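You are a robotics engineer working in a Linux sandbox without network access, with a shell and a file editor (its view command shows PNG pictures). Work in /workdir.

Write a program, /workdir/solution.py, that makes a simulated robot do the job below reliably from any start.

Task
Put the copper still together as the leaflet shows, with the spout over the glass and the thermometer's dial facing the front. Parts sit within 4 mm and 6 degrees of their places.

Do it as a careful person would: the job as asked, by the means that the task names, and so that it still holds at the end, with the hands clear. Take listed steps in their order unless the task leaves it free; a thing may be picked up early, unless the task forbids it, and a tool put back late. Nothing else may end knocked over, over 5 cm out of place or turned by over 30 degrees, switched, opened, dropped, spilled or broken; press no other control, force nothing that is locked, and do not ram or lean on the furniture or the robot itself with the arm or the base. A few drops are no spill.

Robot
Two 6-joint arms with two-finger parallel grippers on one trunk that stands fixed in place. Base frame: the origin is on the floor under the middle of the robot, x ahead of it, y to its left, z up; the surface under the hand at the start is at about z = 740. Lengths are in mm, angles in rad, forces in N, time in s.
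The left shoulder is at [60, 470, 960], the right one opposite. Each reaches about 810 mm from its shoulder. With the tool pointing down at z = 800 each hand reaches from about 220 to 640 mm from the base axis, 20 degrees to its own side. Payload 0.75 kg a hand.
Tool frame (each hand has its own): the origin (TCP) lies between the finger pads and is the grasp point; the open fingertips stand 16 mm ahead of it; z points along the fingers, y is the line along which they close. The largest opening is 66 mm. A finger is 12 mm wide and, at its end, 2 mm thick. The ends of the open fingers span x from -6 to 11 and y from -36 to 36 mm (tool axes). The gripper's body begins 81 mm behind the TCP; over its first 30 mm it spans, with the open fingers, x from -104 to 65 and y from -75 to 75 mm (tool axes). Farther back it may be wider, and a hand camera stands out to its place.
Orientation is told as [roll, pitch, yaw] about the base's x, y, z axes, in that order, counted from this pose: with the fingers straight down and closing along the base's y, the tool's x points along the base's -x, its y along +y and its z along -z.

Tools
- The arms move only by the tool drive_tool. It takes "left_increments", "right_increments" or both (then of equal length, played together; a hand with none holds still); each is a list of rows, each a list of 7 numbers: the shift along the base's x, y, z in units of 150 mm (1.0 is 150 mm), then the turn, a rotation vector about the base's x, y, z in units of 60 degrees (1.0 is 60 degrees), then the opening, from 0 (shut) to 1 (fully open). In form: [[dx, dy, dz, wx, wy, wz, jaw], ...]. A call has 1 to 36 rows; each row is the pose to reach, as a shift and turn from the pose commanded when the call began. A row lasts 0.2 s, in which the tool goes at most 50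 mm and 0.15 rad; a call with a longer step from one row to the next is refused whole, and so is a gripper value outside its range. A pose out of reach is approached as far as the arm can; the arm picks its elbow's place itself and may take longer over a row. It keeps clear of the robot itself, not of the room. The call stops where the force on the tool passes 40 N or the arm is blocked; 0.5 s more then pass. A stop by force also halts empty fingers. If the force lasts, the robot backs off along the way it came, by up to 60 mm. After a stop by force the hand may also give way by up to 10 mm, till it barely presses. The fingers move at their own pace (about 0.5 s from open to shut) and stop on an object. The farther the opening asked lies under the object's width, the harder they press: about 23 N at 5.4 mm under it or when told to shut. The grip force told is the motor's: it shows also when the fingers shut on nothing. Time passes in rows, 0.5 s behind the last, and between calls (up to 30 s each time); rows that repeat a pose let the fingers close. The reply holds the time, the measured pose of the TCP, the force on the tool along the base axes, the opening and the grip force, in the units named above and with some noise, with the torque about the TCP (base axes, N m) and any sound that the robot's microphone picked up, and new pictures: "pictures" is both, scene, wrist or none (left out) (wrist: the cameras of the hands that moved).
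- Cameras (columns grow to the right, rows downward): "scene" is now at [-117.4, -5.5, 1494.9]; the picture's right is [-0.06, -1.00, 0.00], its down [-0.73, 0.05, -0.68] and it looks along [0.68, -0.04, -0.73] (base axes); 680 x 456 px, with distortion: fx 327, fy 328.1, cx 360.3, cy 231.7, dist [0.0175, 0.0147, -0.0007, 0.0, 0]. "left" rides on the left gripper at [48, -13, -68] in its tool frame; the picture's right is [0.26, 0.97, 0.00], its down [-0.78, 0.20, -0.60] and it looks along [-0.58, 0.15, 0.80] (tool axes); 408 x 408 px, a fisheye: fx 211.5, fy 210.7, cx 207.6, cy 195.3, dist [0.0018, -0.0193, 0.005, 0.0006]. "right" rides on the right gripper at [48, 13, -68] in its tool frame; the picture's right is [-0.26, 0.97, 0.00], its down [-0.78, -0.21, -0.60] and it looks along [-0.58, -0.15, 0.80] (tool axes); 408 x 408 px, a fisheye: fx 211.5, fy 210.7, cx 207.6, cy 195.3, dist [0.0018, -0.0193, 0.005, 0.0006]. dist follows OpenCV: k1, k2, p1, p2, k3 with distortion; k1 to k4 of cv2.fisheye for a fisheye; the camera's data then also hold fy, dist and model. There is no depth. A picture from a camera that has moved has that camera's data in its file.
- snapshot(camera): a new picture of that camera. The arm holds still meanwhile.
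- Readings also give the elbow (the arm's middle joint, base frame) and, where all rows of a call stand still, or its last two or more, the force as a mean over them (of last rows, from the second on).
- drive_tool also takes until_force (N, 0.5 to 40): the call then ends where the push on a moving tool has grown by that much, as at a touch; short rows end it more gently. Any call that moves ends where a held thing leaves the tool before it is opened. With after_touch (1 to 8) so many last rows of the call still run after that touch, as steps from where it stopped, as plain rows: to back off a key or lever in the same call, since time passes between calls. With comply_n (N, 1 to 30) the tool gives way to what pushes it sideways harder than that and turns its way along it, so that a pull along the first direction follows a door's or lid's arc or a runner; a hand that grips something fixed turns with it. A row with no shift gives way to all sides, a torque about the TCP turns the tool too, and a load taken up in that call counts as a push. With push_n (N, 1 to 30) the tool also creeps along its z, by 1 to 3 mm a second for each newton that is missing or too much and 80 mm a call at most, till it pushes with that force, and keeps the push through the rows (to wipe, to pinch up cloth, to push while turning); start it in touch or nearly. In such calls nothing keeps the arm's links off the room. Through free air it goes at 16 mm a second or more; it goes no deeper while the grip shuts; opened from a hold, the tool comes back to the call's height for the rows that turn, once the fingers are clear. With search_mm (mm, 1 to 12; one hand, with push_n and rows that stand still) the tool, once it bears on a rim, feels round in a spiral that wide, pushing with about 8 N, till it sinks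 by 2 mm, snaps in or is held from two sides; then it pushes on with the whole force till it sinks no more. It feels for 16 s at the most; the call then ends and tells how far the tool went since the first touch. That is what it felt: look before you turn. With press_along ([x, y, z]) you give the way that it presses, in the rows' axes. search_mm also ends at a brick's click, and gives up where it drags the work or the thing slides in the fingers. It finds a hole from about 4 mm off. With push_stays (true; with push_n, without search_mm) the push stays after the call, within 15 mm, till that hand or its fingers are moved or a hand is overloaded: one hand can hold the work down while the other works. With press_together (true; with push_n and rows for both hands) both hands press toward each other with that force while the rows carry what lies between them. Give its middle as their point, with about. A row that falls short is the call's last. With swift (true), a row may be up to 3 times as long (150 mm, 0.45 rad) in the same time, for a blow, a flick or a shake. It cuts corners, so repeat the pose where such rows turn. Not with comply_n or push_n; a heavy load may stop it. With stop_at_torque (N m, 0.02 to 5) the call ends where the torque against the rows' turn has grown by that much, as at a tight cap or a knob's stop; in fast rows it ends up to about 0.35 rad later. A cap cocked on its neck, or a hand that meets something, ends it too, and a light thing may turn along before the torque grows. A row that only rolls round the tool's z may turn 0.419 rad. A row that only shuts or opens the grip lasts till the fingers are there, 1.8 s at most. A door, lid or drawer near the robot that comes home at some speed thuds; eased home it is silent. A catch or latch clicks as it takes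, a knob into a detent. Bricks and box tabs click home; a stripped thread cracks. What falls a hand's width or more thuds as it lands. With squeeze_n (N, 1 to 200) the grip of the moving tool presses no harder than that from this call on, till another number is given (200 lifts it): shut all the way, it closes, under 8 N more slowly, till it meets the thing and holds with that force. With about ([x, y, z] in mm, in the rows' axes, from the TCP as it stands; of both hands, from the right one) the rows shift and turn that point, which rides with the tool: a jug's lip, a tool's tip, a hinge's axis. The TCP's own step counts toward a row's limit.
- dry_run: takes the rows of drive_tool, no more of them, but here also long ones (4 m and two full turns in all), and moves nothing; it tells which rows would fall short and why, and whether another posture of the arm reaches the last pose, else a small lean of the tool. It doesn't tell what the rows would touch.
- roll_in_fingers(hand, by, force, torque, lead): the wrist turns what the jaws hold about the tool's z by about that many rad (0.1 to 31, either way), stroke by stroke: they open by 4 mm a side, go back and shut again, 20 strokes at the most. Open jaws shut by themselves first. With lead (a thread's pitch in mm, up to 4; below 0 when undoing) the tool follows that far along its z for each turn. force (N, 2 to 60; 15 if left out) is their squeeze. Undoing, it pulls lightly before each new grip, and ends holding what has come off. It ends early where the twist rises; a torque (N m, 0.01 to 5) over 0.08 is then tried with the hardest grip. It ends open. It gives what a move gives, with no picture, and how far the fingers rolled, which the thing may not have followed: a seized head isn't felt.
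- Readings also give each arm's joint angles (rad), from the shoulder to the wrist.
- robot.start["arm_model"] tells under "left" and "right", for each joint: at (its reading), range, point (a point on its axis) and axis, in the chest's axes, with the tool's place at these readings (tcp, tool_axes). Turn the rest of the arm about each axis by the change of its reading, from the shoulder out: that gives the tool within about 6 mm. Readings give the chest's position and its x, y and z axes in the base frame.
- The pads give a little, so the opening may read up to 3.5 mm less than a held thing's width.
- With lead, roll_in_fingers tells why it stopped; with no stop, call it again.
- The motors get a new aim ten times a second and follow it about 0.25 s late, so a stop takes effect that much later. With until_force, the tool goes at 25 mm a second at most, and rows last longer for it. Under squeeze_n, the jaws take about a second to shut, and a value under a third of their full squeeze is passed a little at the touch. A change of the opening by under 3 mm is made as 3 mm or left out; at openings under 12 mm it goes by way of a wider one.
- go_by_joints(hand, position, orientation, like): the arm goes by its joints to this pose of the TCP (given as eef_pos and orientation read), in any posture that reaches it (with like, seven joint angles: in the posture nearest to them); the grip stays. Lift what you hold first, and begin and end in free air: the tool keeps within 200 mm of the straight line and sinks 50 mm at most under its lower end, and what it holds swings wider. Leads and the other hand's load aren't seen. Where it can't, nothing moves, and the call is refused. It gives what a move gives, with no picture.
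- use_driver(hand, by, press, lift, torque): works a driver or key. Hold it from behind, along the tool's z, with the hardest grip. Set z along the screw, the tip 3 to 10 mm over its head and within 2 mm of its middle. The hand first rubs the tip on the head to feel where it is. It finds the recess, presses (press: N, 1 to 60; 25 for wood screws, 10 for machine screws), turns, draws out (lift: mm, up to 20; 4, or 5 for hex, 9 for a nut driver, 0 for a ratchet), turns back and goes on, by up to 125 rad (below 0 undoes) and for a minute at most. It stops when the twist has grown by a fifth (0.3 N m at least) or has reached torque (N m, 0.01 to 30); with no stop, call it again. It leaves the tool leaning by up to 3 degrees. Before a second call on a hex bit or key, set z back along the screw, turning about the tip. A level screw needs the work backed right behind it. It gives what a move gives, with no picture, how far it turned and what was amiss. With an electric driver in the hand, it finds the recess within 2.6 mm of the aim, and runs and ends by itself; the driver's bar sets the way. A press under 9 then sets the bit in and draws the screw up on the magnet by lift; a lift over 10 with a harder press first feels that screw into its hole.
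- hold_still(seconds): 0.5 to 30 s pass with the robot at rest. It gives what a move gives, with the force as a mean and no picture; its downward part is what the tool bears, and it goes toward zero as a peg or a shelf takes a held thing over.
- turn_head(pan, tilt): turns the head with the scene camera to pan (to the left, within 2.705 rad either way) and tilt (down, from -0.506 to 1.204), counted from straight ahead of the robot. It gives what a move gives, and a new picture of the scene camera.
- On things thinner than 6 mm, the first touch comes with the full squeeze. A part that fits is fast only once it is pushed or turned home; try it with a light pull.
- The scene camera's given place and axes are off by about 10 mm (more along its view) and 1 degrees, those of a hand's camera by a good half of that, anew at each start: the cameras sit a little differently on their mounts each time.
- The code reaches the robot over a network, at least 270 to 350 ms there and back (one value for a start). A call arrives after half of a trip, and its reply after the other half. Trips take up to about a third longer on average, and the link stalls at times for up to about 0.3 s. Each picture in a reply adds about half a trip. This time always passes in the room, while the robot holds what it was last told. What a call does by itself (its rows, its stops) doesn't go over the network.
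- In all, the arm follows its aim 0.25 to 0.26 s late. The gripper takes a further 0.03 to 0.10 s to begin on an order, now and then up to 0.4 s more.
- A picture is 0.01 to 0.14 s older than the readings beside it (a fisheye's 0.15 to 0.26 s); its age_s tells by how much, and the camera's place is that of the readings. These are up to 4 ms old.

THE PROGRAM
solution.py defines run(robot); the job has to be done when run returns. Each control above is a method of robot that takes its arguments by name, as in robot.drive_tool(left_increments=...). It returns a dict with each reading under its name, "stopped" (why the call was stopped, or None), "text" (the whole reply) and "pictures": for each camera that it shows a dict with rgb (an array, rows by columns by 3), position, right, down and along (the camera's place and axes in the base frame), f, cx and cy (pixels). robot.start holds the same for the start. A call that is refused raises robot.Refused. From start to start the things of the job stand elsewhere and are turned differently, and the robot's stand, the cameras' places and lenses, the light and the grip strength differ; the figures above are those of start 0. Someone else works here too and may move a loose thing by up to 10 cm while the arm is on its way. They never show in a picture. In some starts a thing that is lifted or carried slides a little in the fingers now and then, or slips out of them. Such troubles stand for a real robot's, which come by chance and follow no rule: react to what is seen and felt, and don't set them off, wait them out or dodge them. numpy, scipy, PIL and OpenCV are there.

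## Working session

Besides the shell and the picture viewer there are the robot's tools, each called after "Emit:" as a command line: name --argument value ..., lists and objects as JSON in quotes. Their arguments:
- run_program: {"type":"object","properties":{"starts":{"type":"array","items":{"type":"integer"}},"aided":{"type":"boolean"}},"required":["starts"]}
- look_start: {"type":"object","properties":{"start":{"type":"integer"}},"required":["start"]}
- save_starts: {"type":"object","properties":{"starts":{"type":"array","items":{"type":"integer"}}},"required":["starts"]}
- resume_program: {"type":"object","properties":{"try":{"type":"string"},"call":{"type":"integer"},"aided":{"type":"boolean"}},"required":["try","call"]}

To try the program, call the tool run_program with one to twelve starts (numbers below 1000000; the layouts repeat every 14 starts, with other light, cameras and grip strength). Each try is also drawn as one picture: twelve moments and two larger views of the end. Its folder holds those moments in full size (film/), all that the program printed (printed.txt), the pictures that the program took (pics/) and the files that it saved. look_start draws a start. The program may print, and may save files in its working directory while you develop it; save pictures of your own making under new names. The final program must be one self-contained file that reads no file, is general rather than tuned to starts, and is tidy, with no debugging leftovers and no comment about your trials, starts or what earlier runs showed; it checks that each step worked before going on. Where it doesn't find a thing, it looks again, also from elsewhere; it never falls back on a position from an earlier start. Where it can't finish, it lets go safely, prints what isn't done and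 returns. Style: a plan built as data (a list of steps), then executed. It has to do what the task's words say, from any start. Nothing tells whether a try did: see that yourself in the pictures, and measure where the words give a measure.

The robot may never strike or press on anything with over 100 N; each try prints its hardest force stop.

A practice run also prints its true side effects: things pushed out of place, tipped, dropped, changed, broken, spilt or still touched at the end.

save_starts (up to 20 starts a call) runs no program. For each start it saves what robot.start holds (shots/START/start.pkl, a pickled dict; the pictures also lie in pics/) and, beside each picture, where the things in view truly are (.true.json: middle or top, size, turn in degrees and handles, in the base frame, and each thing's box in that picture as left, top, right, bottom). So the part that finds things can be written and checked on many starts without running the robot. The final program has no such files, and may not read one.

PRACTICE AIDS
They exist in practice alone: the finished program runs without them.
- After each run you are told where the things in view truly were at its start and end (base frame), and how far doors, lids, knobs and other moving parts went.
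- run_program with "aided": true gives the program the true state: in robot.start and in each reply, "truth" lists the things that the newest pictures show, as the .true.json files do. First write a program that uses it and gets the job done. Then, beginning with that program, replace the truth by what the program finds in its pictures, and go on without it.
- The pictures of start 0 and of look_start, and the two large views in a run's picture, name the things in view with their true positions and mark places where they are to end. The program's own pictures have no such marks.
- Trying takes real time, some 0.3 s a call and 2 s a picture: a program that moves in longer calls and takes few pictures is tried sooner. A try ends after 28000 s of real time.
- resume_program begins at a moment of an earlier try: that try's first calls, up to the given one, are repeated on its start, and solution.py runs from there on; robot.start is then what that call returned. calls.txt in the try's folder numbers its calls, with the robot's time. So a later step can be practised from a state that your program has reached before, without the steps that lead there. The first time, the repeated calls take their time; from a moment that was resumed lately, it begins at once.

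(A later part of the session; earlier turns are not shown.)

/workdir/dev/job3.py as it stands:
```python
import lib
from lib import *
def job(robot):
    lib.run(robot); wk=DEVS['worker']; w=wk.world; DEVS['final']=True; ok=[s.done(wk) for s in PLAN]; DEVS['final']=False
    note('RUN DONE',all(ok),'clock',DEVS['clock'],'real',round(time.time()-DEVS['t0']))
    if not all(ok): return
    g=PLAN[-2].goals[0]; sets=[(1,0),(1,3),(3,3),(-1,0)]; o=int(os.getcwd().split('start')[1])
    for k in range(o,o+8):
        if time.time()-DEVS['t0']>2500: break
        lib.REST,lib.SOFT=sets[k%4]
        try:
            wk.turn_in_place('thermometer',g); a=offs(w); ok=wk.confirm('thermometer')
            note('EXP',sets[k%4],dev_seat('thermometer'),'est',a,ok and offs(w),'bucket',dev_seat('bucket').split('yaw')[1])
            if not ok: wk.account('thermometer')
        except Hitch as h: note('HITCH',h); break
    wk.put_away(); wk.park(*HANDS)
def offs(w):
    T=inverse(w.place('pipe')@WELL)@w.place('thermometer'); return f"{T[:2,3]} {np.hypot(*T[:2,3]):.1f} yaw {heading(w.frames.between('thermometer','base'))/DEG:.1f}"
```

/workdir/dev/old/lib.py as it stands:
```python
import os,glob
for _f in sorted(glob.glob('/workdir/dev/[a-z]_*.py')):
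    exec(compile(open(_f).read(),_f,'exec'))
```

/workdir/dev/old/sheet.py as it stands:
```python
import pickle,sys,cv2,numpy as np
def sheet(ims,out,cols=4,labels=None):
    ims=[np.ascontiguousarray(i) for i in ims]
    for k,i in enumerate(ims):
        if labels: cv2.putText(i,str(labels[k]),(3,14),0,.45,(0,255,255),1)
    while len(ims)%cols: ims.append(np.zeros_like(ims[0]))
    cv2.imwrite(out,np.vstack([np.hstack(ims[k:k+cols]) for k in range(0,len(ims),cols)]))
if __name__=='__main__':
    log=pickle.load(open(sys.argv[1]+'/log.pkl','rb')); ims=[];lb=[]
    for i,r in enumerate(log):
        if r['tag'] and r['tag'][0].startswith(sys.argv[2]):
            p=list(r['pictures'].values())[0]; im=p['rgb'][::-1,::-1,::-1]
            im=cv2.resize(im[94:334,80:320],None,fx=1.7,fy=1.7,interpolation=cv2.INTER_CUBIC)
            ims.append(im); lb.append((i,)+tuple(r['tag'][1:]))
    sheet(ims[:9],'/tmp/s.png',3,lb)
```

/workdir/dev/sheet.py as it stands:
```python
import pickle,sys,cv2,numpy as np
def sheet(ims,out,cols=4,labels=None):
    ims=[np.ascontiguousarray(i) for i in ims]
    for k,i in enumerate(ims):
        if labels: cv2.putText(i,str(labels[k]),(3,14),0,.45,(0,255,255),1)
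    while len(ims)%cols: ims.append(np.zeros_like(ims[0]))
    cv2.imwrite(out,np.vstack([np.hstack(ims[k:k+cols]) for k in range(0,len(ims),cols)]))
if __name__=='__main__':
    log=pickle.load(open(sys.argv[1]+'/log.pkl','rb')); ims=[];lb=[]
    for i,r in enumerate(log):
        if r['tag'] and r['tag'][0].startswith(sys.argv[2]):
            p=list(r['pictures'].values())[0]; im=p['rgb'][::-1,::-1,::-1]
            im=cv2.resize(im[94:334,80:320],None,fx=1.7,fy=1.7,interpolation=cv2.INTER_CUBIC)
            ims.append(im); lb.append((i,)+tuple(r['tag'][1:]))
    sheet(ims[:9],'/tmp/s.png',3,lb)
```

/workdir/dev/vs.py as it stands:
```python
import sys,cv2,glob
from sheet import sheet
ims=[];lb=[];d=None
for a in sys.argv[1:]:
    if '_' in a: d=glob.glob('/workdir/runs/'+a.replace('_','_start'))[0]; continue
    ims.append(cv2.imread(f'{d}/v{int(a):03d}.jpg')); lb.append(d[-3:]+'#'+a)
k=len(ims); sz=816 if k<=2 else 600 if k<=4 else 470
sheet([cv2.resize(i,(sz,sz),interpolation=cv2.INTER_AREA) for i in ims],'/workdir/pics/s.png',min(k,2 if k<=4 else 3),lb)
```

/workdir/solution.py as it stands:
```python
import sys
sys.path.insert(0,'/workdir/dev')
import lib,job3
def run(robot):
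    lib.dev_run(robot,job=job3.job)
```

```bash
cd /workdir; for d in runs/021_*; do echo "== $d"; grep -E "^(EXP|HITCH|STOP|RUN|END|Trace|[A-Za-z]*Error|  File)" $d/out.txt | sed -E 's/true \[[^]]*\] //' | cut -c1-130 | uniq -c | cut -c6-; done
```

```text
== runs/021_start71
 1 HITCH the trivet isn't where it was
15 HITCH no hand can move the trivet
 1 RUN DONE False clock 353.7 real 449
 1 END clock 353.7 real 449 cpu 68
== runs/021_start74
 1 HITCH the pot isn't where it was
 1 RUN DONE True clock 1030.0 real 1599
 1 EXP (3, 3) yaw 1 tilt 0 est [0.2 0.4] 0.4 yaw -2.4 [ 0.3 -0.2] 0.4 yaw -1.6 bucket  -3 tilt 0
 1 EXP (-1, 0) yaw -0 tilt 3 est [-0.9 -2.2] 2.4 yaw -0.7 [-0.7 -2.3] 2.4 yaw -1.0 bucket  -3 tilt 0
 1 EXP (1, 0) yaw 3 tilt 2 est [ 0.5 -0.8] 1.0 yaw -1.7 [ 0.6 -1.3] 1.4 yaw -0.6 bucket  -3 tilt 0
 1 EXP (1, 3) yaw -0 tilt 0 est [-0.5  0.6] 0.8 yaw -2.5 [-0.3  0.3] 0.4 yaw -1.8 bucket  -3 tilt 0
 1 EXP (3, 3) yaw -1 tilt 6 est [ 0.3 -0.8] 0.8 yaw -1.7 [ 2.1 -1.3] 2.4 yaw -2.0 bucket  -3 tilt 0
 1 EXP (-1, 0) yaw -0 tilt 0 est [-0.1  0.6] 0.6 yaw -3.5 [ 0.3 -0. ] 0.3 yaw -1.9 bucket  -3 tilt 0
 1 EXP (1, 0) yaw -0 tilt 0 est [-0.3 -0.1] 0.3 yaw -1.8 [ 0.  -0.1] 0.1 yaw -1.7 bucket  -3 tilt 0
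 1 EXP (1, 3) yaw -1 tilt 0 est [-0.6  0.3] 0.7 yaw -1.7 [-0.3  0. ] 0.3 yaw -2.0 bucket  -3 tilt 0
 1 END clock 1355.4 real 2136 cpu 195
== runs/021_start76
 1 STOP right stopped in row 7 (right hand): the held thing left the tool; the commanded pose is now the measured one []
 1 HITCH the thermometer has slipped out of the fingers
 1 RUN DONE True clock 805.7 real 1096
 1 EXP (1, 0) yaw -1 tilt 6 est [-0.9 -1.9] 2.1 yaw -1.2 [-1.4 -2. ] 2.5 yaw -1.4 bucket  -1 tilt 0
 1 EXP (1, 3) yaw -2 tilt 3 est [-1.2 -0.8] 1.5 yaw -2.2 [-1.1 -1.5] 1.8 yaw -2.5 bucket  -1 tilt 0
 1 EXP (3, 3) yaw -1 tilt 0 est [ 0.5 -0.1] 0.5 yaw -0.5 [ 1.  -0.2] 1.0 yaw -0.2 bucket  -1 tilt 0
 1 EXP (-1, 0) yaw 0 tilt 6 est [ 0.2 -4.8] 4.8 yaw 2.6 [-0.1 -3.9] 3.9 yaw 2.2 bucket  -1 tilt 0
 1 EXP (1, 0) yaw 0 tilt 6 est [-0.5  2.8] 2.8 yaw 3.1 [-0.3  2.5] 2.5 yaw 1.0 bucket  -2 tilt 0
 1 EXP (1, 3) yaw 0 tilt 4 est [-1.   0.2] 1.0 yaw 1.3 [-1.1 -0.4] 1.2 yaw -0.5 bucket  -2 tilt 0
 1 EXP (3, 3) yaw -1 tilt 5 est [0.3 2.3] 2.4 yaw 1.8 [1.2 1.9] 2.2 yaw -0.6 bucket  -2 tilt 0
 1 EXP (-1, 0) yaw -1 tilt 3 est [ 1.4 -0.7] 1.5 yaw -1.1 [ 2.2 -1.4] 2.6 yaw -0.6 bucket  -2 tilt 0
 1 END clock 1240.9 real 1765 cpu 155
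== runs/021_start77
 1 HITCH the pipe has slid in the fingers
 1 RUN DONE True clock 1109.6 real 1408
 1 EXP (1, 3) yaw -0 tilt 0 est [0.1 0.2] 0.2 yaw -1.7 [0.6 0.1] 0.6 yaw -2.4 bucket  -0 tilt 0
 1 EXP (3, 3) yaw -0 tilt 4 est [-0.8  1.1] 1.3 yaw 1.7 [-1.3  1.3] 1.9 yaw 0.3 bucket  -0 tilt 0
 1 EXP (-1, 0) yaw -1 tilt 3 est [-0.1 -1.1] 1.1 yaw -1.5 [-0.  -1.2] 1.2 yaw -1.9 bucket  -0 tilt 0
 1 EXP (1, 0) yaw -0 tilt 3 est [0.4 0.8] 0.9 yaw -4.0 [1.3 0.1] 1.3 yaw -3.6 bucket  -0 tilt 0
 1 EXP (1, 3) yaw -1 tilt 2 est [-0.5  1.5] 1.5 yaw -2.0 [0.3 1.3] 1.3 yaw -1.6 bucket  -0 tilt 0
 1 EXP (3, 3) yaw -1 tilt 0 est [-0.4  0.2] 0.4 yaw -1.8 [0.4 0.1] 0.4 yaw -1.0 bucket  -0 tilt 0
 1 EXP (-1, 0) yaw -0 tilt 0 est [-0.6 -0.2] 0.6 yaw -0.2 [-0.3 -0.1] 0.3 yaw -0.3 bucket  -0 tilt 0
 1 EXP (1, 0) yaw -0 tilt 6 est [0.4 0.5] 0.6 yaw -3.4 [1.8 0. ] 1.8 yaw -3.0 bucket  -0 tilt 0
 1 END clock 1428.0 real 1934 cpu 203
== runs/021_start78
 1 RUN DONE True clock 1049.4 real 1498
 1 EXP (3, 3) yaw -0 tilt 0 est [ 0.1 -0.5] 0.5 yaw -0.4 [0.1 0. ] 0.1 yaw -0.1 bucket  -1 tilt 0
 1 EXP (-1, 0) yaw -0 tilt 4 est [-0.9 -8.6] 8.7 yaw -1.5 [-1.2 -5.5] 5.6 yaw -0.3 bucket  -1 tilt 0
 1 EXP (1, 0) yaw -0 tilt 3 est [-0.7 -2.4] 2.5 yaw 1.1 [-0.6 -3. ] 3.0 yaw 0.8 bucket  -1 tilt 0
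 1 EXP (1, 3) yaw -2 tilt 0 est [-0.3 -2.4] 2.4 yaw -1.5 [ 0.2 -1.8] 1.8 yaw -0.5 bucket  -1 tilt 0
 1 EXP (3, 3) yaw -0 tilt 3 est [-0.3  0.2] 0.4 yaw -0.8 [0.  0.6] 0.6 yaw -1.3 bucket  -1 tilt 0
 1 EXP (-1, 0) yaw -2 tilt 6 est [-1.3  0.9] 1.6 yaw -1.4 [-1.8  1.1] 2.1 yaw -1.9 bucket  -1 tilt 0
 1 EXP (1, 0) yaw -1 tilt 6 est [-0.5 -3. ] 3.1 yaw 0.4 [-0.3 -3.3] 3.3 yaw 0.1 bucket  -1 tilt 0
 1 EXP (1, 3) yaw -1 tilt 6 est [-1.7 -2.2] 2.8 yaw 0.9 [-2.1 -2.1] 3.0 yaw 0.8 bucket  -1 tilt 0
 1 END clock 1426.2 real 2185 cpu 171
== runs/021_start80
 1 STOP left stopped in row 9 (left hand): the held thing left the tool; the commanded pose is now the measured one []
 1 HITCH the head has slipped out of the fingers
 1 HITCH the head isn't where it was
 1 RUN DONE True clock 993.6 real 1427
 1 EXP (1, 0) yaw 1 tilt 6 est [-0.3 -1.5] 1.6 yaw 1.9 [ 0.4 -2.1] 2.2 yaw 0.1 bucket  0 tilt 0
 1 EXP (1, 3) yaw -1 tilt 0 est [-0.4  0.2] 0.4 yaw 0.4 [0.1 0.2] 0.2 yaw 0.3 bucket  0 tilt 0
 1 EXP (3, 3) yaw 0 tilt 6 est [-2.   1.6] 2.5 yaw -1.4 [-2.2  1.3] 2.6 yaw 1.4 bucket  0 tilt 0
 1 EXP (-1, 0) yaw 0 tilt 3 est [ 0.1 -0.3] 0.3 yaw -1.8 [1.1 0.1] 1.1 yaw 0.3 bucket  0 tilt 0
 1 EXP (1, 0) yaw 0 tilt 0 est [-0.3  0.1] 0.3 yaw -1.4 [0.1 0.1] 0.2 yaw -0.6 bucket  0 tilt 0
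 1 EXP (1, 3) yaw 0 tilt 5 est [-2.2  0.4] 2.3 yaw -2.0 [-2.6  0.1] 2.6 yaw -0.9 bucket  0 tilt 0
 1 EXP (3, 3) yaw 1 tilt 0 est [-0.8  1.2] 1.4 yaw -1.1 [-0.6  0.5] 0.8 yaw -0.7 bucket  0 tilt 0
 1 EXP (-1, 0) yaw 0 tilt 6 est [ 0.4 -0.1] 0.4 yaw 2.0 [ 2.  -0.6] 2.1 yaw 0.5 bucket  0 tilt 0
 1 END clock 1358.6 real 2064 cpu 170
== runs/021_start81
 1 HITCH the pipe has slid in the fingers
 1 RUN DONE True clock 1223.9 real 1879
 1 EXP (1, 3) yaw 1 tilt 4 est [-0.4  1.2] 1.3 yaw -1.8 [-1.4  1.6] 2.1 yaw 0.4 bucket  16 tilt 0
 1 EXP (3, 3) yaw 0 tilt 6 est [1.4 3.3] 3.6 yaw -0.1 [0.7 3.4] 3.4 yaw -0.1 bucket  16 tilt 0
 1 EXP (-1, 0) yaw 0 tilt 5 est [-0.   4.6] 4.6 yaw -1.2 [1. 2.] 2.3 yaw -0.8 bucket  16 tilt 0
 1 EXP (1, 0) yaw -1 tilt 6 est [-2.4  2. ] 3.1 yaw -3.8 [-5.7  3.3] 6.6 yaw -1.5 bucket  16 tilt 0
 1 EXP (1, 3) yaw -2 tilt 3 est [-3.4  0.8] 3.5 yaw -3.0 [-1.7  1.8] 2.5 yaw -2.0 bucket  16 tilt 0
 1 EXP (3, 3) yaw 1 tilt 4 est [-1.4  1.5] 2.1 yaw 1.7 [-1.4  1.8] 2.3 yaw 1.6 bucket  16 tilt 0
 1 EXP (-1, 0) yaw -9 tilt 7 est [-1.6  6. ] 6.2 yaw -4.7 [-6.7  6.1] 9.1 yaw -4.5 bucket  16 tilt 0
 1 END clock 1577.0 real 2642 cpu 177
== runs/021_start83
 1 HITCH the glass isn't where it was
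 1 RUN DONE True clock 785.7 real 1080
 1 EXP (-1, 0) yaw -0 tilt 4 est [0.2 1.1] 1.1 yaw -2.3 [-0.4  1.6] 1.6 yaw -0.5 bucket  2 tilt 0
 1 EXP (1, 0) yaw 1 tilt 6 est [ 0.8 -1.3] 1.5 yaw -1.2 [ 2.  -1.4] 2.4 yaw -1.2 bucket  2 tilt 0
 1 EXP (1, 3) yaw -0 tilt 3 est [4.4 0. ] 4.4 yaw 0.5 [ 2.5 -0.4] 2.5 yaw -0.3 bucket  2 tilt 0
 1 EXP (3, 3) yaw -0 tilt 0 est [ 0.8 -1. ] 1.2 yaw 1.5 [ 0.6 -0.7] 0.9 yaw 0.2 bucket  2 tilt 0
 1 EXP (-1, 0) yaw 2 tilt 6 est [2.9 2. ] 3.5 yaw 0.0 [1.4 1.9] 2.4 yaw 0.2 bucket  2 tilt 0
 1 EXP (1, 0) yaw 1 tilt 0 est [-0.5 -1. ] 1.1 yaw -1.6 [-0.2 -0.7] 0.7 yaw -1.0 bucket  2 tilt 0
 1 EXP (1, 3) yaw -1 tilt 6 est [-2.3  1.9] 3.0 yaw -0.8 [-1.6  1.9] 2.5 yaw -0.2 bucket  2 tilt 0
 1 EXP (3, 3) yaw -1 tilt 6 est [0.  2.3] 2.3 yaw -0.9 [0.4 2.7] 2.7 yaw -0.9 bucket  2 tilt 0
 1 END clock 1190.7 real 1809 cpu 135
```

```bash
cd /workdir/runs/021_start81; grep -n "plan bucket" -A60 out.txt | grep -v "approach\|dial marks" | cut -c1-175 | head -64; grep -n "check bucket\|confirm bucket" out.txt | cut -c1-160
```

```text
167:  plan bucket: right cost 1.0 (direct 1.0) width 21.2 swivel 0 tilt 32
168-   #74 c190 r righ 0.93/0.5 base 0.80/0.5 hold 0.45/0.1~ buck 0.81/0.8 glas 0.80/0.3 bucket [-3.4  1.9  0.3] yaw 0.5 tilt 0.0/0
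170-   #75 c192 r righ 0.93/0.5 base 0.74/0.4 buck 0.80/0.7 bucket [-3.4  1.9  0.3] yaw 0.5 tilt 0.0/0
172-   #76 c194 r righ 0.91/0.5 buck 0.84/0.4 base 0.74/0.2 bucket [-3.4  2.   0.3] yaw 0.5 tilt 0.0/0
174-    closed: width 22.1 of 21.2, grip off [ 1.5  0.  -0.2  0.3  0.2  0.2]
175-   #77 c197 r buck 0.82/0.6 base 0.71/0.1 HOLD! 0.00/0.0 bucket [-4.5  1.6  0.7] yaw 0.3 tilt 1.3/1
176-  to base [55.1  0.  72.6] 0
177-   #78 c200 r buck 0.71/1.8~ base 0.90/0.7 pot 0.74/0.2~ hold 0.84/0.7 pipe 0.94/0.8 glas 0.81/0.1 bucket [-10.4  -0.5   1. ] yaw -15.7 tilt 0.8/2
178-   #79 c202 r buck 0.74/1.1~ base 0.92/0.5 pot 0.77/0.3~ hold 0.87/0.3 HEAD! 0.01/0.0 glas 0.83/0.3 pipe 0.92/0.3 bucket [-10.   -0.9   0.6] yaw -15.3 tilt 0.6/1
179-    to 12 [ 0.  0. -0.] off [-1.  -3.9 10.9] [0.1, 0.4, -0.2] true [57.6 -0.9 83.5] yaw 15 tilt 1
180-   #80 c204 r buck 0.75/0.8~ base 0.97/0.2 pot 0.76/0.2~ hold 0.89/0.4 HEAD! 0.00/0.0 glas 0.85/0.4 pipe 0.95/0.3 bucket [-10.2  -1.1   0.6] yaw -16.1 tilt 0.5/1
181-    to 12 [ 0.  0. -0.] off [-0.3 -3.1 10.9] [-3.5, -6.0, -3.5] true [56.9 -0.  83.5] yaw 16 tilt 1
182-   #81 c206 r buck 0.75/0.6~ base 0.95/0.3 pot 0.76/0.2~ hold 0.89/0.2 HEAD! 0.00/0.0 glas 0.83/0.3 bucket [-10.   -1.3   1.2] yaw -15.9 tilt 0.6/1
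183-    to 12 [ 0.  0. -0.] off [-0.4 -3.3 10.6] [-3.5, -4.0, -2.1] true [56.9 -0.  82.5] yaw 16 tilt 1
184-   #82 c208 r buck 0.74/0.4~ base 0.89/0.4 pot 0.84/0.3~ hold 0.88/0.4 HEAD! 0.00/0.0 glas 0.87/0.2 bucket [-10.   -1.1   1. ] yaw -15.9 tilt 0.3/1
185-    to 12 [ 0.  0. -0.] off [ 0.8 -0.8 11.4] [-3.2, -5.7, -2.6] true [55.2  1.4 83.5] yaw 16 tilt 1
186-   #83 c210 r buck 0.71/0.7~ base 0.90/0.3 pot 0.75/0.3~ hold 0.92/0.2 HEAD! 0.00/0.0 glas 0.84/0.2 bucket [-9.2 -1.3  1. ] yaw -15.6 tilt 0.5/0
187-    to -3.0 [ 0.  0. -0.] off [ 0.8 -1.9  0.4] [-1.4, 0.6, 6.7] true [56.   0.2 72.5] yaw 16 tilt 0
188-    opened true [56.   0.2 72.5] yaw 16 tilt 0
189-   #84 c213 r righ 0.89/0.5 base 0.91/0.2 buck 0.70/0.9~ pot 0.63/0.3~ hold 0.87/0.3 head 0.73/0.7 triv 0.35/0.0 pipe 0.93/0.4 glas 0.87/0.3 bucket [-9.7 -1.   0.9] yaw -1
190-    released true [56.   0.2 72.5] yaw 16 tilt 0
191-  check pipe 329.3 -151.4 mm tilt 0.0 turn -32.3 true [170.6 225.4  12. ] yaw -32 tilt 0
192-STEP c213 t551 put the pipe in its place unsure: []
193-  check pipe 329.3 -151.4 mm tilt 0.0 turn -32.3 true [170.6 225.4  12. ] yaw -32 tilt 0
194-  plan pipe: right cost 1.0 (direct 1.0) width 11.9 swivel 0 tilt 34
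195-   #85 c217 r righ 0.86/0.6 hold 0.75/0.3 pipe 0.89/0.5 base 0.86/0.4 pipe [-3.6  1.7  0.4] yaw -0.2 tilt 0.2/0
197-   #86 c219 r righ 0.89/0.6 pipe 0.84/0.8 hold 0.71/0.6 base 0.72/0.1 pipe [-3.6  1.7  0.5] yaw -0.2 tilt 0.2/0
199-   #87 c221 r righ 0.88/0.6 pipe 0.81/0.9 hold 0.69/0.9 pipe [-3.6  1.7  0.5] yaw -0.2 tilt 0.1/0
201-   #88 c223 r righ 0.88/0.6 pipe 0.82/0.6 hold 0.72/0.9 pipe [-3.6  1.7  0.5] yaw -0.2 tilt 0.1/0
203-    closed: width 11.3 of 11.9, grip off [ 0.4  0.  -0.8  0.2  0.  -0.3]
204-   #89 c226 r pipe 0.77/2.7 hold 0.86/1.5 base 0.92/0.8 pipe [-2.8  1.   0.4] yaw 0.6 tilt 2.7/3
205-  to base [-15.   0. 164.] 0
206-   #90 c228 r pipe 0.56/0.8 base 0.85/0.3 pot 0.54/0.4 buck 0.56/0.7~ hold 0.72/0.2 head 0.37/0.6 pipe [-4.6  0.8  0.3] yaw 0.4 tilt 0.6/1
207-      jump head 0.41 0.5 -> 0.56 [ 0.8 -0.2  1.5 -4.  -3.6  0.1]
208-   #91 c230 r pipe 0.51/2.0 base 0.87/0.3 pot 0.51/0.5~ buck 0.44/0.2~ hold 0.71/0.2 head 0.56/1.0 pipe [-5.   1.2  2.2] yaw -0.2 tilt 0.9/3
209-    to 18 [ 0. -0. -0.] off [-0.8 -3.6 15.5] [-0.7, 1.4, 2.3] true [-14.1   1.4 178. ] yaw 1 tilt 3
210-   #92 c232 r pipe 0.54/1.0 base 0.85/0.3 pot 0.56/0.4 buck 0.33/0.3~ hold 0.64/0.2 head 0.46/0.6 pipe [-4.9  0.7  1.8] yaw 0.0 tilt 1.3/3
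211-    to 18 [ 0. -0. -0.] off [ 0.1 -1.2 16.5] [-2.3, -6.7, -1.9] true [-16.7   3.1 180. ] yaw -1 tilt 3
212-      jump pipe 0.52 1.3 -> 0.60 [ 0.1 -3.2 -1.1 -3.5 -0.2  0.7]
213-   #93 c234 r pipe 0.60/1.0 base 0.88/0.5 pot 0.55/0.5~ buck 0.43/0.5~ hold 0.64/0.2 head 0.48/0.4 pipe [-4.6  1.2  0.8] yaw -0.5 tilt 2.8/3
214-    to 6 [ 0. -0. -0.] off [-0.5  0.7 11.6] [-0.3, -1.1, 10.5] true [-17.5   4.4 176. ] yaw 0 tilt 3
215-   #94 c237 r pipe 0.60/0.3 base 0.93/0.3 pot 0.55/0.5 buck 0.50/0.3~ hold 0.55/0.2 head 0.48/0.7 pipe [-4.4  1.   1.1] yaw 0.1 tilt 0.2/1
216-    to 18 [ 0. -0. -0.] off [ 0.9 -0.2 20.1] [4.1, 6.1, -0.9] true [-16.7   3.1 184. ] yaw -1 tilt 1
217-   #95 c239 r pipe 0.62/1.1 base 0.93/0.3 pot 0.59/0.3 buck 0.72/0.2~ head 0.49/0.4 hold 0.66/0.2 pipe [-4.4  0.9  0.7] yaw -0.4 tilt 0.3/2
218-    to 6 [ 0. -0. -0.] off [ 2.   0.8 11.8] [-0.5, -2.2, 8.8] true [-17.5   4.4 176. ] yaw -1 tilt 2
219-   #96 c242 r pipe 0.64/0.7 base 0.95/0.2 pot 0.59/0.4 buck 0.55/0.4~ hold 0.56/0.1 head 0.47/0.4 pipe [-4.5  0.9  0.8] yaw -0.3 tilt 0.4/2
220-    to 18 [ 1.3 -0.7 -0. ] off [ 1.6 -1.6 20. ] [-1.3, 0.0, -5.7] true [-15.5   3.9 184. ] yaw -1 tilt 2
221-   #97 c244 r pipe 0.59/1.8 base 0.93/0.3 pot 0.62/0.2 buck 0.40/0.2~ head 0.44/0.3 hold 0.54/0.1 pipe [-4.   0.7  1.1] yaw -1.2 tilt 0.4/3
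222-    to 6 [ 1.3 -0.7 -0. ] off [ 4.4  0.5 12.3] [1.5, -0.3, 9.4] true [-17.    6.3 176. ] yaw 0 tilt 3
223-   #98 c247 r pipe 0.58/1.5 base 0.93/0.3 pot 0.64/0.3 buck 0.49/0.5~ hold 0.58/0.1 head 0.50/0.3 pipe [-4.1  1.2  1. ] yaw -0.9 tilt 0.7/3
224-    to 18 [-1.3  0.7  0. ] off [-1.2  0.3 20.3] [0.7, -0.5, -4.9] true [-18.2   1.4 184. ] yaw 0 tilt 3
225-      jump pipe 0.57 2.2 -> 0.66 [-0.3 -3.3  0.  -2.9  0.3  1.1]
226-   #99 c249 r pipe 0.66/1.0 base 0.91/0.2 pot 0.62/0.3 buck 0.38/0.1~ head 0.47/0.5 hold 0.62/0.1 pipe [-4.   1.3  0.6] yaw -0.1 tilt 2.3/4
227-    to 6 [-1.3  0.7  0. ] off [-0.7  1.2 12.8] [1.0, -0.6, 9.7] true [-18.7   3.6 177. ] yaw 0 tilt 4
15:    confirm bucket: seen True moved 1.2 0.0 settled False [-11.7 -12.    0.2] yaw -51.7 tilt 0.0/0
17:    confirm bucket: seen True moved 1.2 0.1 settled False [-12.7 -11.2   0.3] yaw -51.7 tilt 0.0/0
19:    confirm bucket: seen True moved 0.9 52.7 settled True [-3.   3.4  0.1] yaw 1.0 tilt 0.0/0
21:    confirm bucket: seen True moved 0.8 0.3 settled True [-3.7  3.7  0.2] yaw 0.7 tilt 0.0/0
164:  check bucket 275.7 -72.2 mm tilt 0.1 turn 66.2 true [-10.2 267.2   0.5] yaw 66 tilt 0
166:  check bucket 275.7 -72.2 mm tilt 0.1 turn 66.2 true [-10.2 267.2   0.5] yaw 66 tilt 0
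618:  check bucket 1.3 0.2 mm tilt 0.3 turn 0.2 true [56.   0.2 72.5] yaw 16 tilt 0
```

```bash
cd /workdir/dev; python vs.py 021_81 80 91 93 95
```

```text
(no output)
```

View /workdir/pics/s.png

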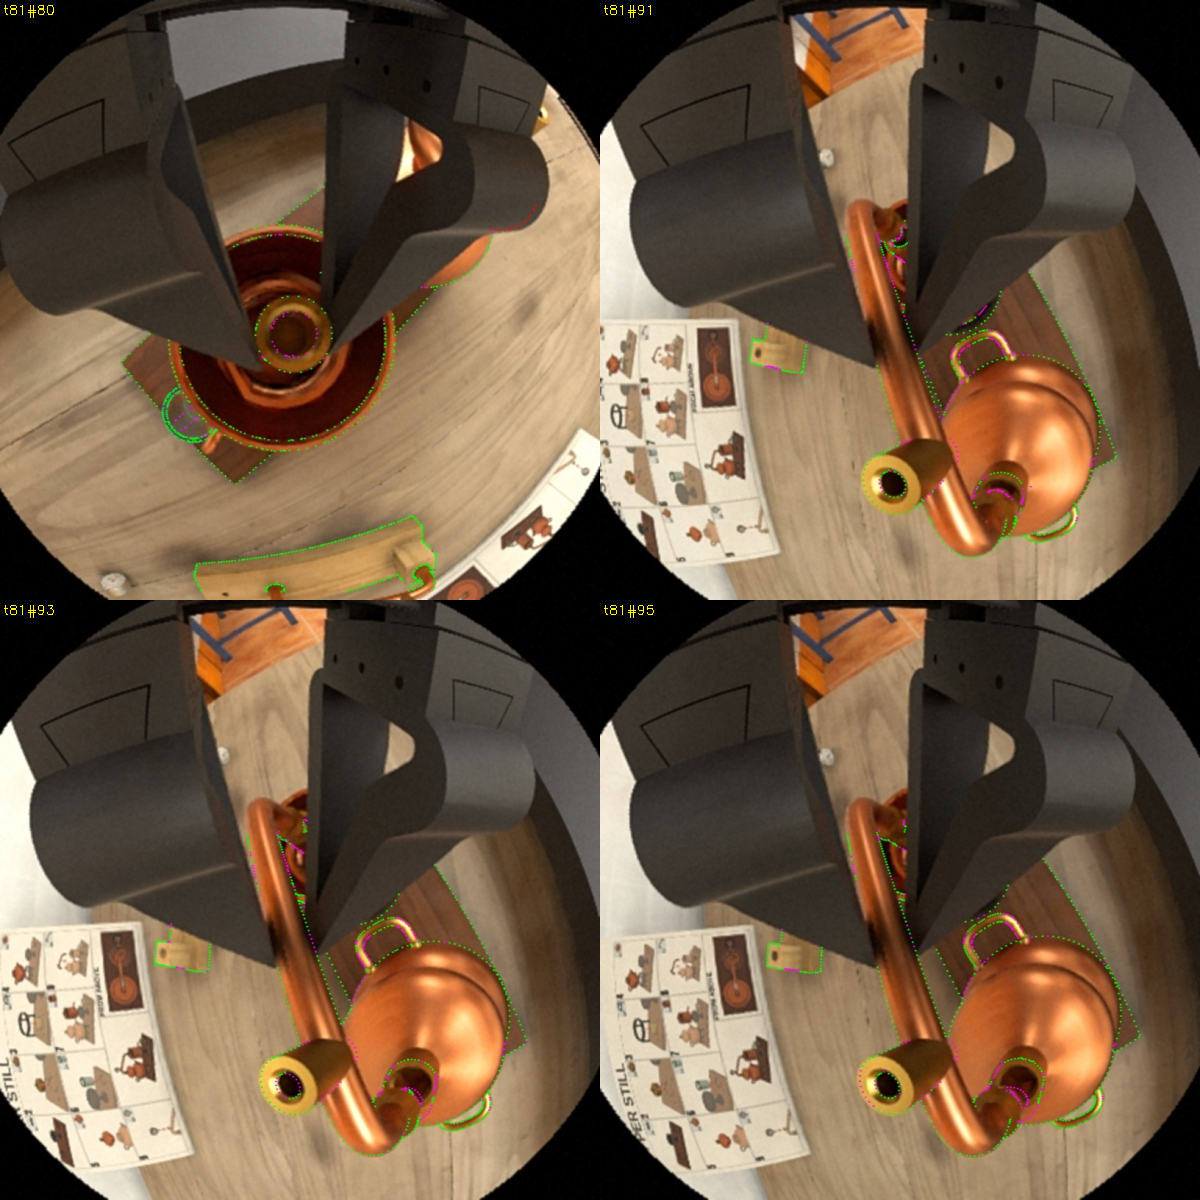

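```bash
cd /workdir/dev; python zo.py 021_81 pipe 24mm -70,0,45 91 93 95 70,0,12 91 93 95; grep -E "^(STEP|HITCH|  plan|    to |    released)" ../runs/021_start81/out.txt | sed -n '/plan pipe/,/plan thermo/p' | cut -c1-130 | tail -32
```

```text
  plan pipe: right cost 1.0 (direct 1.0) width 11.9 swivel 0 tilt 34
    to 18 [ 0. -0. -0.] off [-0.8 -3.6 15.5] [-0.7, 1.4, 2.3] true [-14.1   1.4 178. ] yaw 1 tilt 3
    to 18 [ 0. -0. -0.] off [ 0.1 -1.2 16.5] [-2.3, -6.7, -1.9] true [-16.7   3.1 180. ] yaw -1 tilt 3
    to 6 [ 0. -0. -0.] off [-0.5  0.7 11.6] [-0.3, -1.1, 10.5] true [-17.5   4.4 176. ] yaw 0 tilt 3
    to 18 [ 0. -0. -0.] off [ 0.9 -0.2 20.1] [4.1, 6.1, -0.9] true [-16.7   3.1 184. ] yaw -1 tilt 1
    to 6 [ 0. -0. -0.] off [ 2.   0.8 11.8] [-0.5, -2.2, 8.8] true [-17.5   4.4 176. ] yaw -1 tilt 2
    to 18 [ 1.3 -0.7 -0. ] off [ 1.6 -1.6 20. ] [-1.3, 0.0, -5.7] true [-15.5   3.9 184. ] yaw -1 tilt 2
    to 6 [ 1.3 -0.7 -0. ] off [ 4.4  0.5 12.3] [1.5, -0.3, 9.4] true [-17.    6.3 176. ] yaw 0 tilt 3
    to 18 [-1.3  0.7  0. ] off [-1.2  0.3 20.3] [0.7, -0.5, -4.9] true [-18.2   1.4 184. ] yaw 0 tilt 3
    to 6 [-1.3  0.7  0. ] off [-0.7  1.2 12.8] [1.0, -0.6, 9.7] true [-18.7   3.6 177. ] yaw 0 tilt 4
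    to 18 [ 0. -0. -0.] off [ 1.2 -1.2 18.9] [3.7, 6.9, -0.9] true [-16.5   4.1 183. ] yaw -1 tilt 2
    to 6 [ 0. -0. -0.] off [ 2.5  1.  12.8] [-0.5, -2.1, 9.2] true [-18.4   4.6 176. ] yaw -1 tilt 3
    to 18 [ 2.6 -1.5 -0. ] off [ 3.5 -1.8 16.8] [-3.7, -4.9, -2.1] true [-16.    6.1 180. ] yaw -1 tilt 4
    to 6 [ 2.6 -1.5 -0. ] off [ 2.  -0.2 11.4] [0.7, -1.6, 8.9] true [-16.7   7.3 175. ] yaw -1 tilt 4
HITCH the pipe has slid in the fingers
STEP c260 t626 put the head in its place unsure: []
    to 18 [ 0. -0. -0.] off [ 1.2  0.6 19.6] [1.7, 0.8, 2.1] true [169.9 226.6  32. ] yaw -32 tilt 1
    to 6 [ 0. -0. -0.] off [0.6 0.5 7.7] [1.6, 0.7, 1.3] true [169.9 226.6  20. ] yaw -32 tilt 1
    to -3.0 [ 0. -0. -0.] off [0.9 0.6 0.6] [-3.4, -1.5, 4.7] true [169.9 226.6  13. ] yaw -32 tilt 1
    released true [169.9 226.6  12. ] yaw -32 tilt 0
STEP c279 t672 put the pipe in its place unsure: []
  plan pipe: right cost 1.0 (direct 1.0) width 11.9 swivel 0 tilt 34
    to 18 [ 0. -0. -0.] off [-0.5 -4.8 15.6] [0.6, 1.1, 2.4] true [-14.1   1.4 179. ] yaw 1 tilt 0
    to 18 [ 0. -0. -0.] off [ 0.5 -0.9 16.9] [-3.3, -6.0, -2.9] true [-17.9   2.4 181. ] yaw -1 tilt 1
    to 6 [ 0. -0. -0.] off [ 2.5  0.3 10.6] [-0.8, -0.9, 9.0] true [-17.5   4.4 176. ] yaw 0 tilt 1
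    to 18 [ 0. -0. -0.] off [ 0.9 -0.  19.3] [0.8, -0.4, -4.7] true [-17.7   3.4 185. ] yaw 0 tilt 2
    to 6 [ 0. -0. -0.] off [ 0.1 -1.9  6.1] [0.0, -0.8, 3.1] true [-17.    2.2 172. ] yaw 0 tilt 1
    to -3.0 [ 0. -0. -0.] off [-0.1 -1.  -0.6] [0.1, -1.7, 6.9] true [-17.9   2.4 165. ] yaw 0 tilt 2
    released true [-14.6  -0.5 164. ] yaw 1 tilt 0
STEP c310 t725 put the head in its place unsure: []
STEP c315 t740 put the thermometer in its place unsure: []
  plan thermometer: right cost 0.9 (direct 0.9) width 11.4 swivel 0 tilt 23
```

View /workdir/pics/s.png

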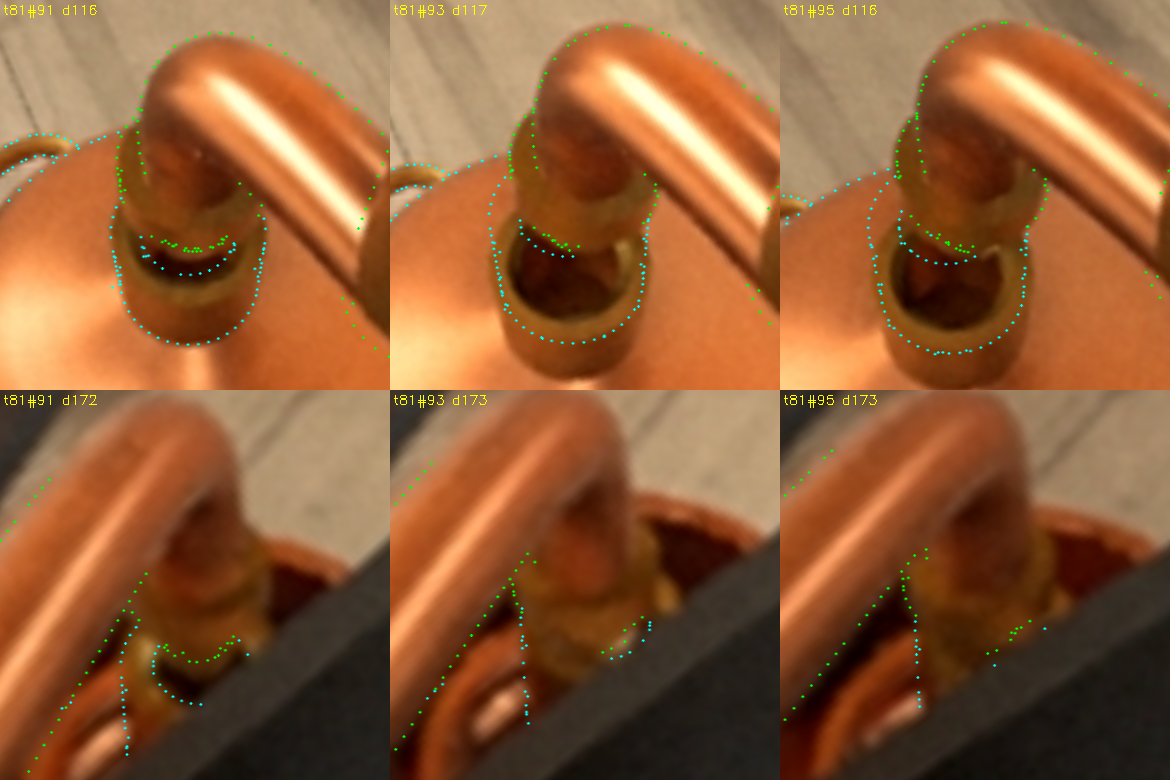

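```bash
cd /workdir; wc -l dev/[a-z]_*.py; cat dev/build.py; cat dev/stub.sh; cat dev/head.txt
```

```text
   127 dev/a_geo.py
   237 dev/b_mesh.py
   147 dev/c_pic.py
   211 dev/d_parts.py
   160 dev/e_arm.py
   131 dev/f_track.py
   161 dev/g_find.py
   348 dev/h_world.py
   279 dev/i_plan.py
   356 dev/j_act.py
   127 dev/k_run.py
  2284 total
# build the self-contained program: build.py [target]
import glob,re,sys
out=[]
for f in sorted(glob.glob('/workdir/dev/[a-z]_*.py')):
    out+=[l for l in open(f).read().split('\n') if not l.rstrip().endswith('# DEV')]
s='\n'.join(out)
s=re.sub(r'\n{4,}','\n\n\n',s).strip()+'\n'
s=re.sub(r'except \(Hitch, robot.Refused\) as hitch:\n(\s+)for action',r'XXX',s)
head=open('/workdir/dev/head.txt').read()
s=head+s
compile(s,'solution.py','exec')
assert 'note(' not in s and 'dev_' not in s and 'DEV' not in s
open(sys.argv[1] if len(sys.argv)>1 else '/workdir/solution.py','w').write(s)
print(len(s.split('\n')),'lines')
#!/bin/bash
# usage: stub.sh [resume file]
R=None; [ -n "$1" ] && R="'$1'"
cat > /workdir/solution.py <<EOF
import sys
sys.path.insert(0,'/workdir/dev')
import lib
def run(robot):
    lib.dev_run(robot,resume=$R)
EOF
"""Puts the copper still together as its leaflet shows.

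The parts are found by fitting models of their shapes to the edges in the pictures. One Kalman filter keeps the poses
of the parts, the cameras and the arms' errors. PLAN, at the end of the file, lists the steps; each is tried until the
pictures show that it is done.
"""
```

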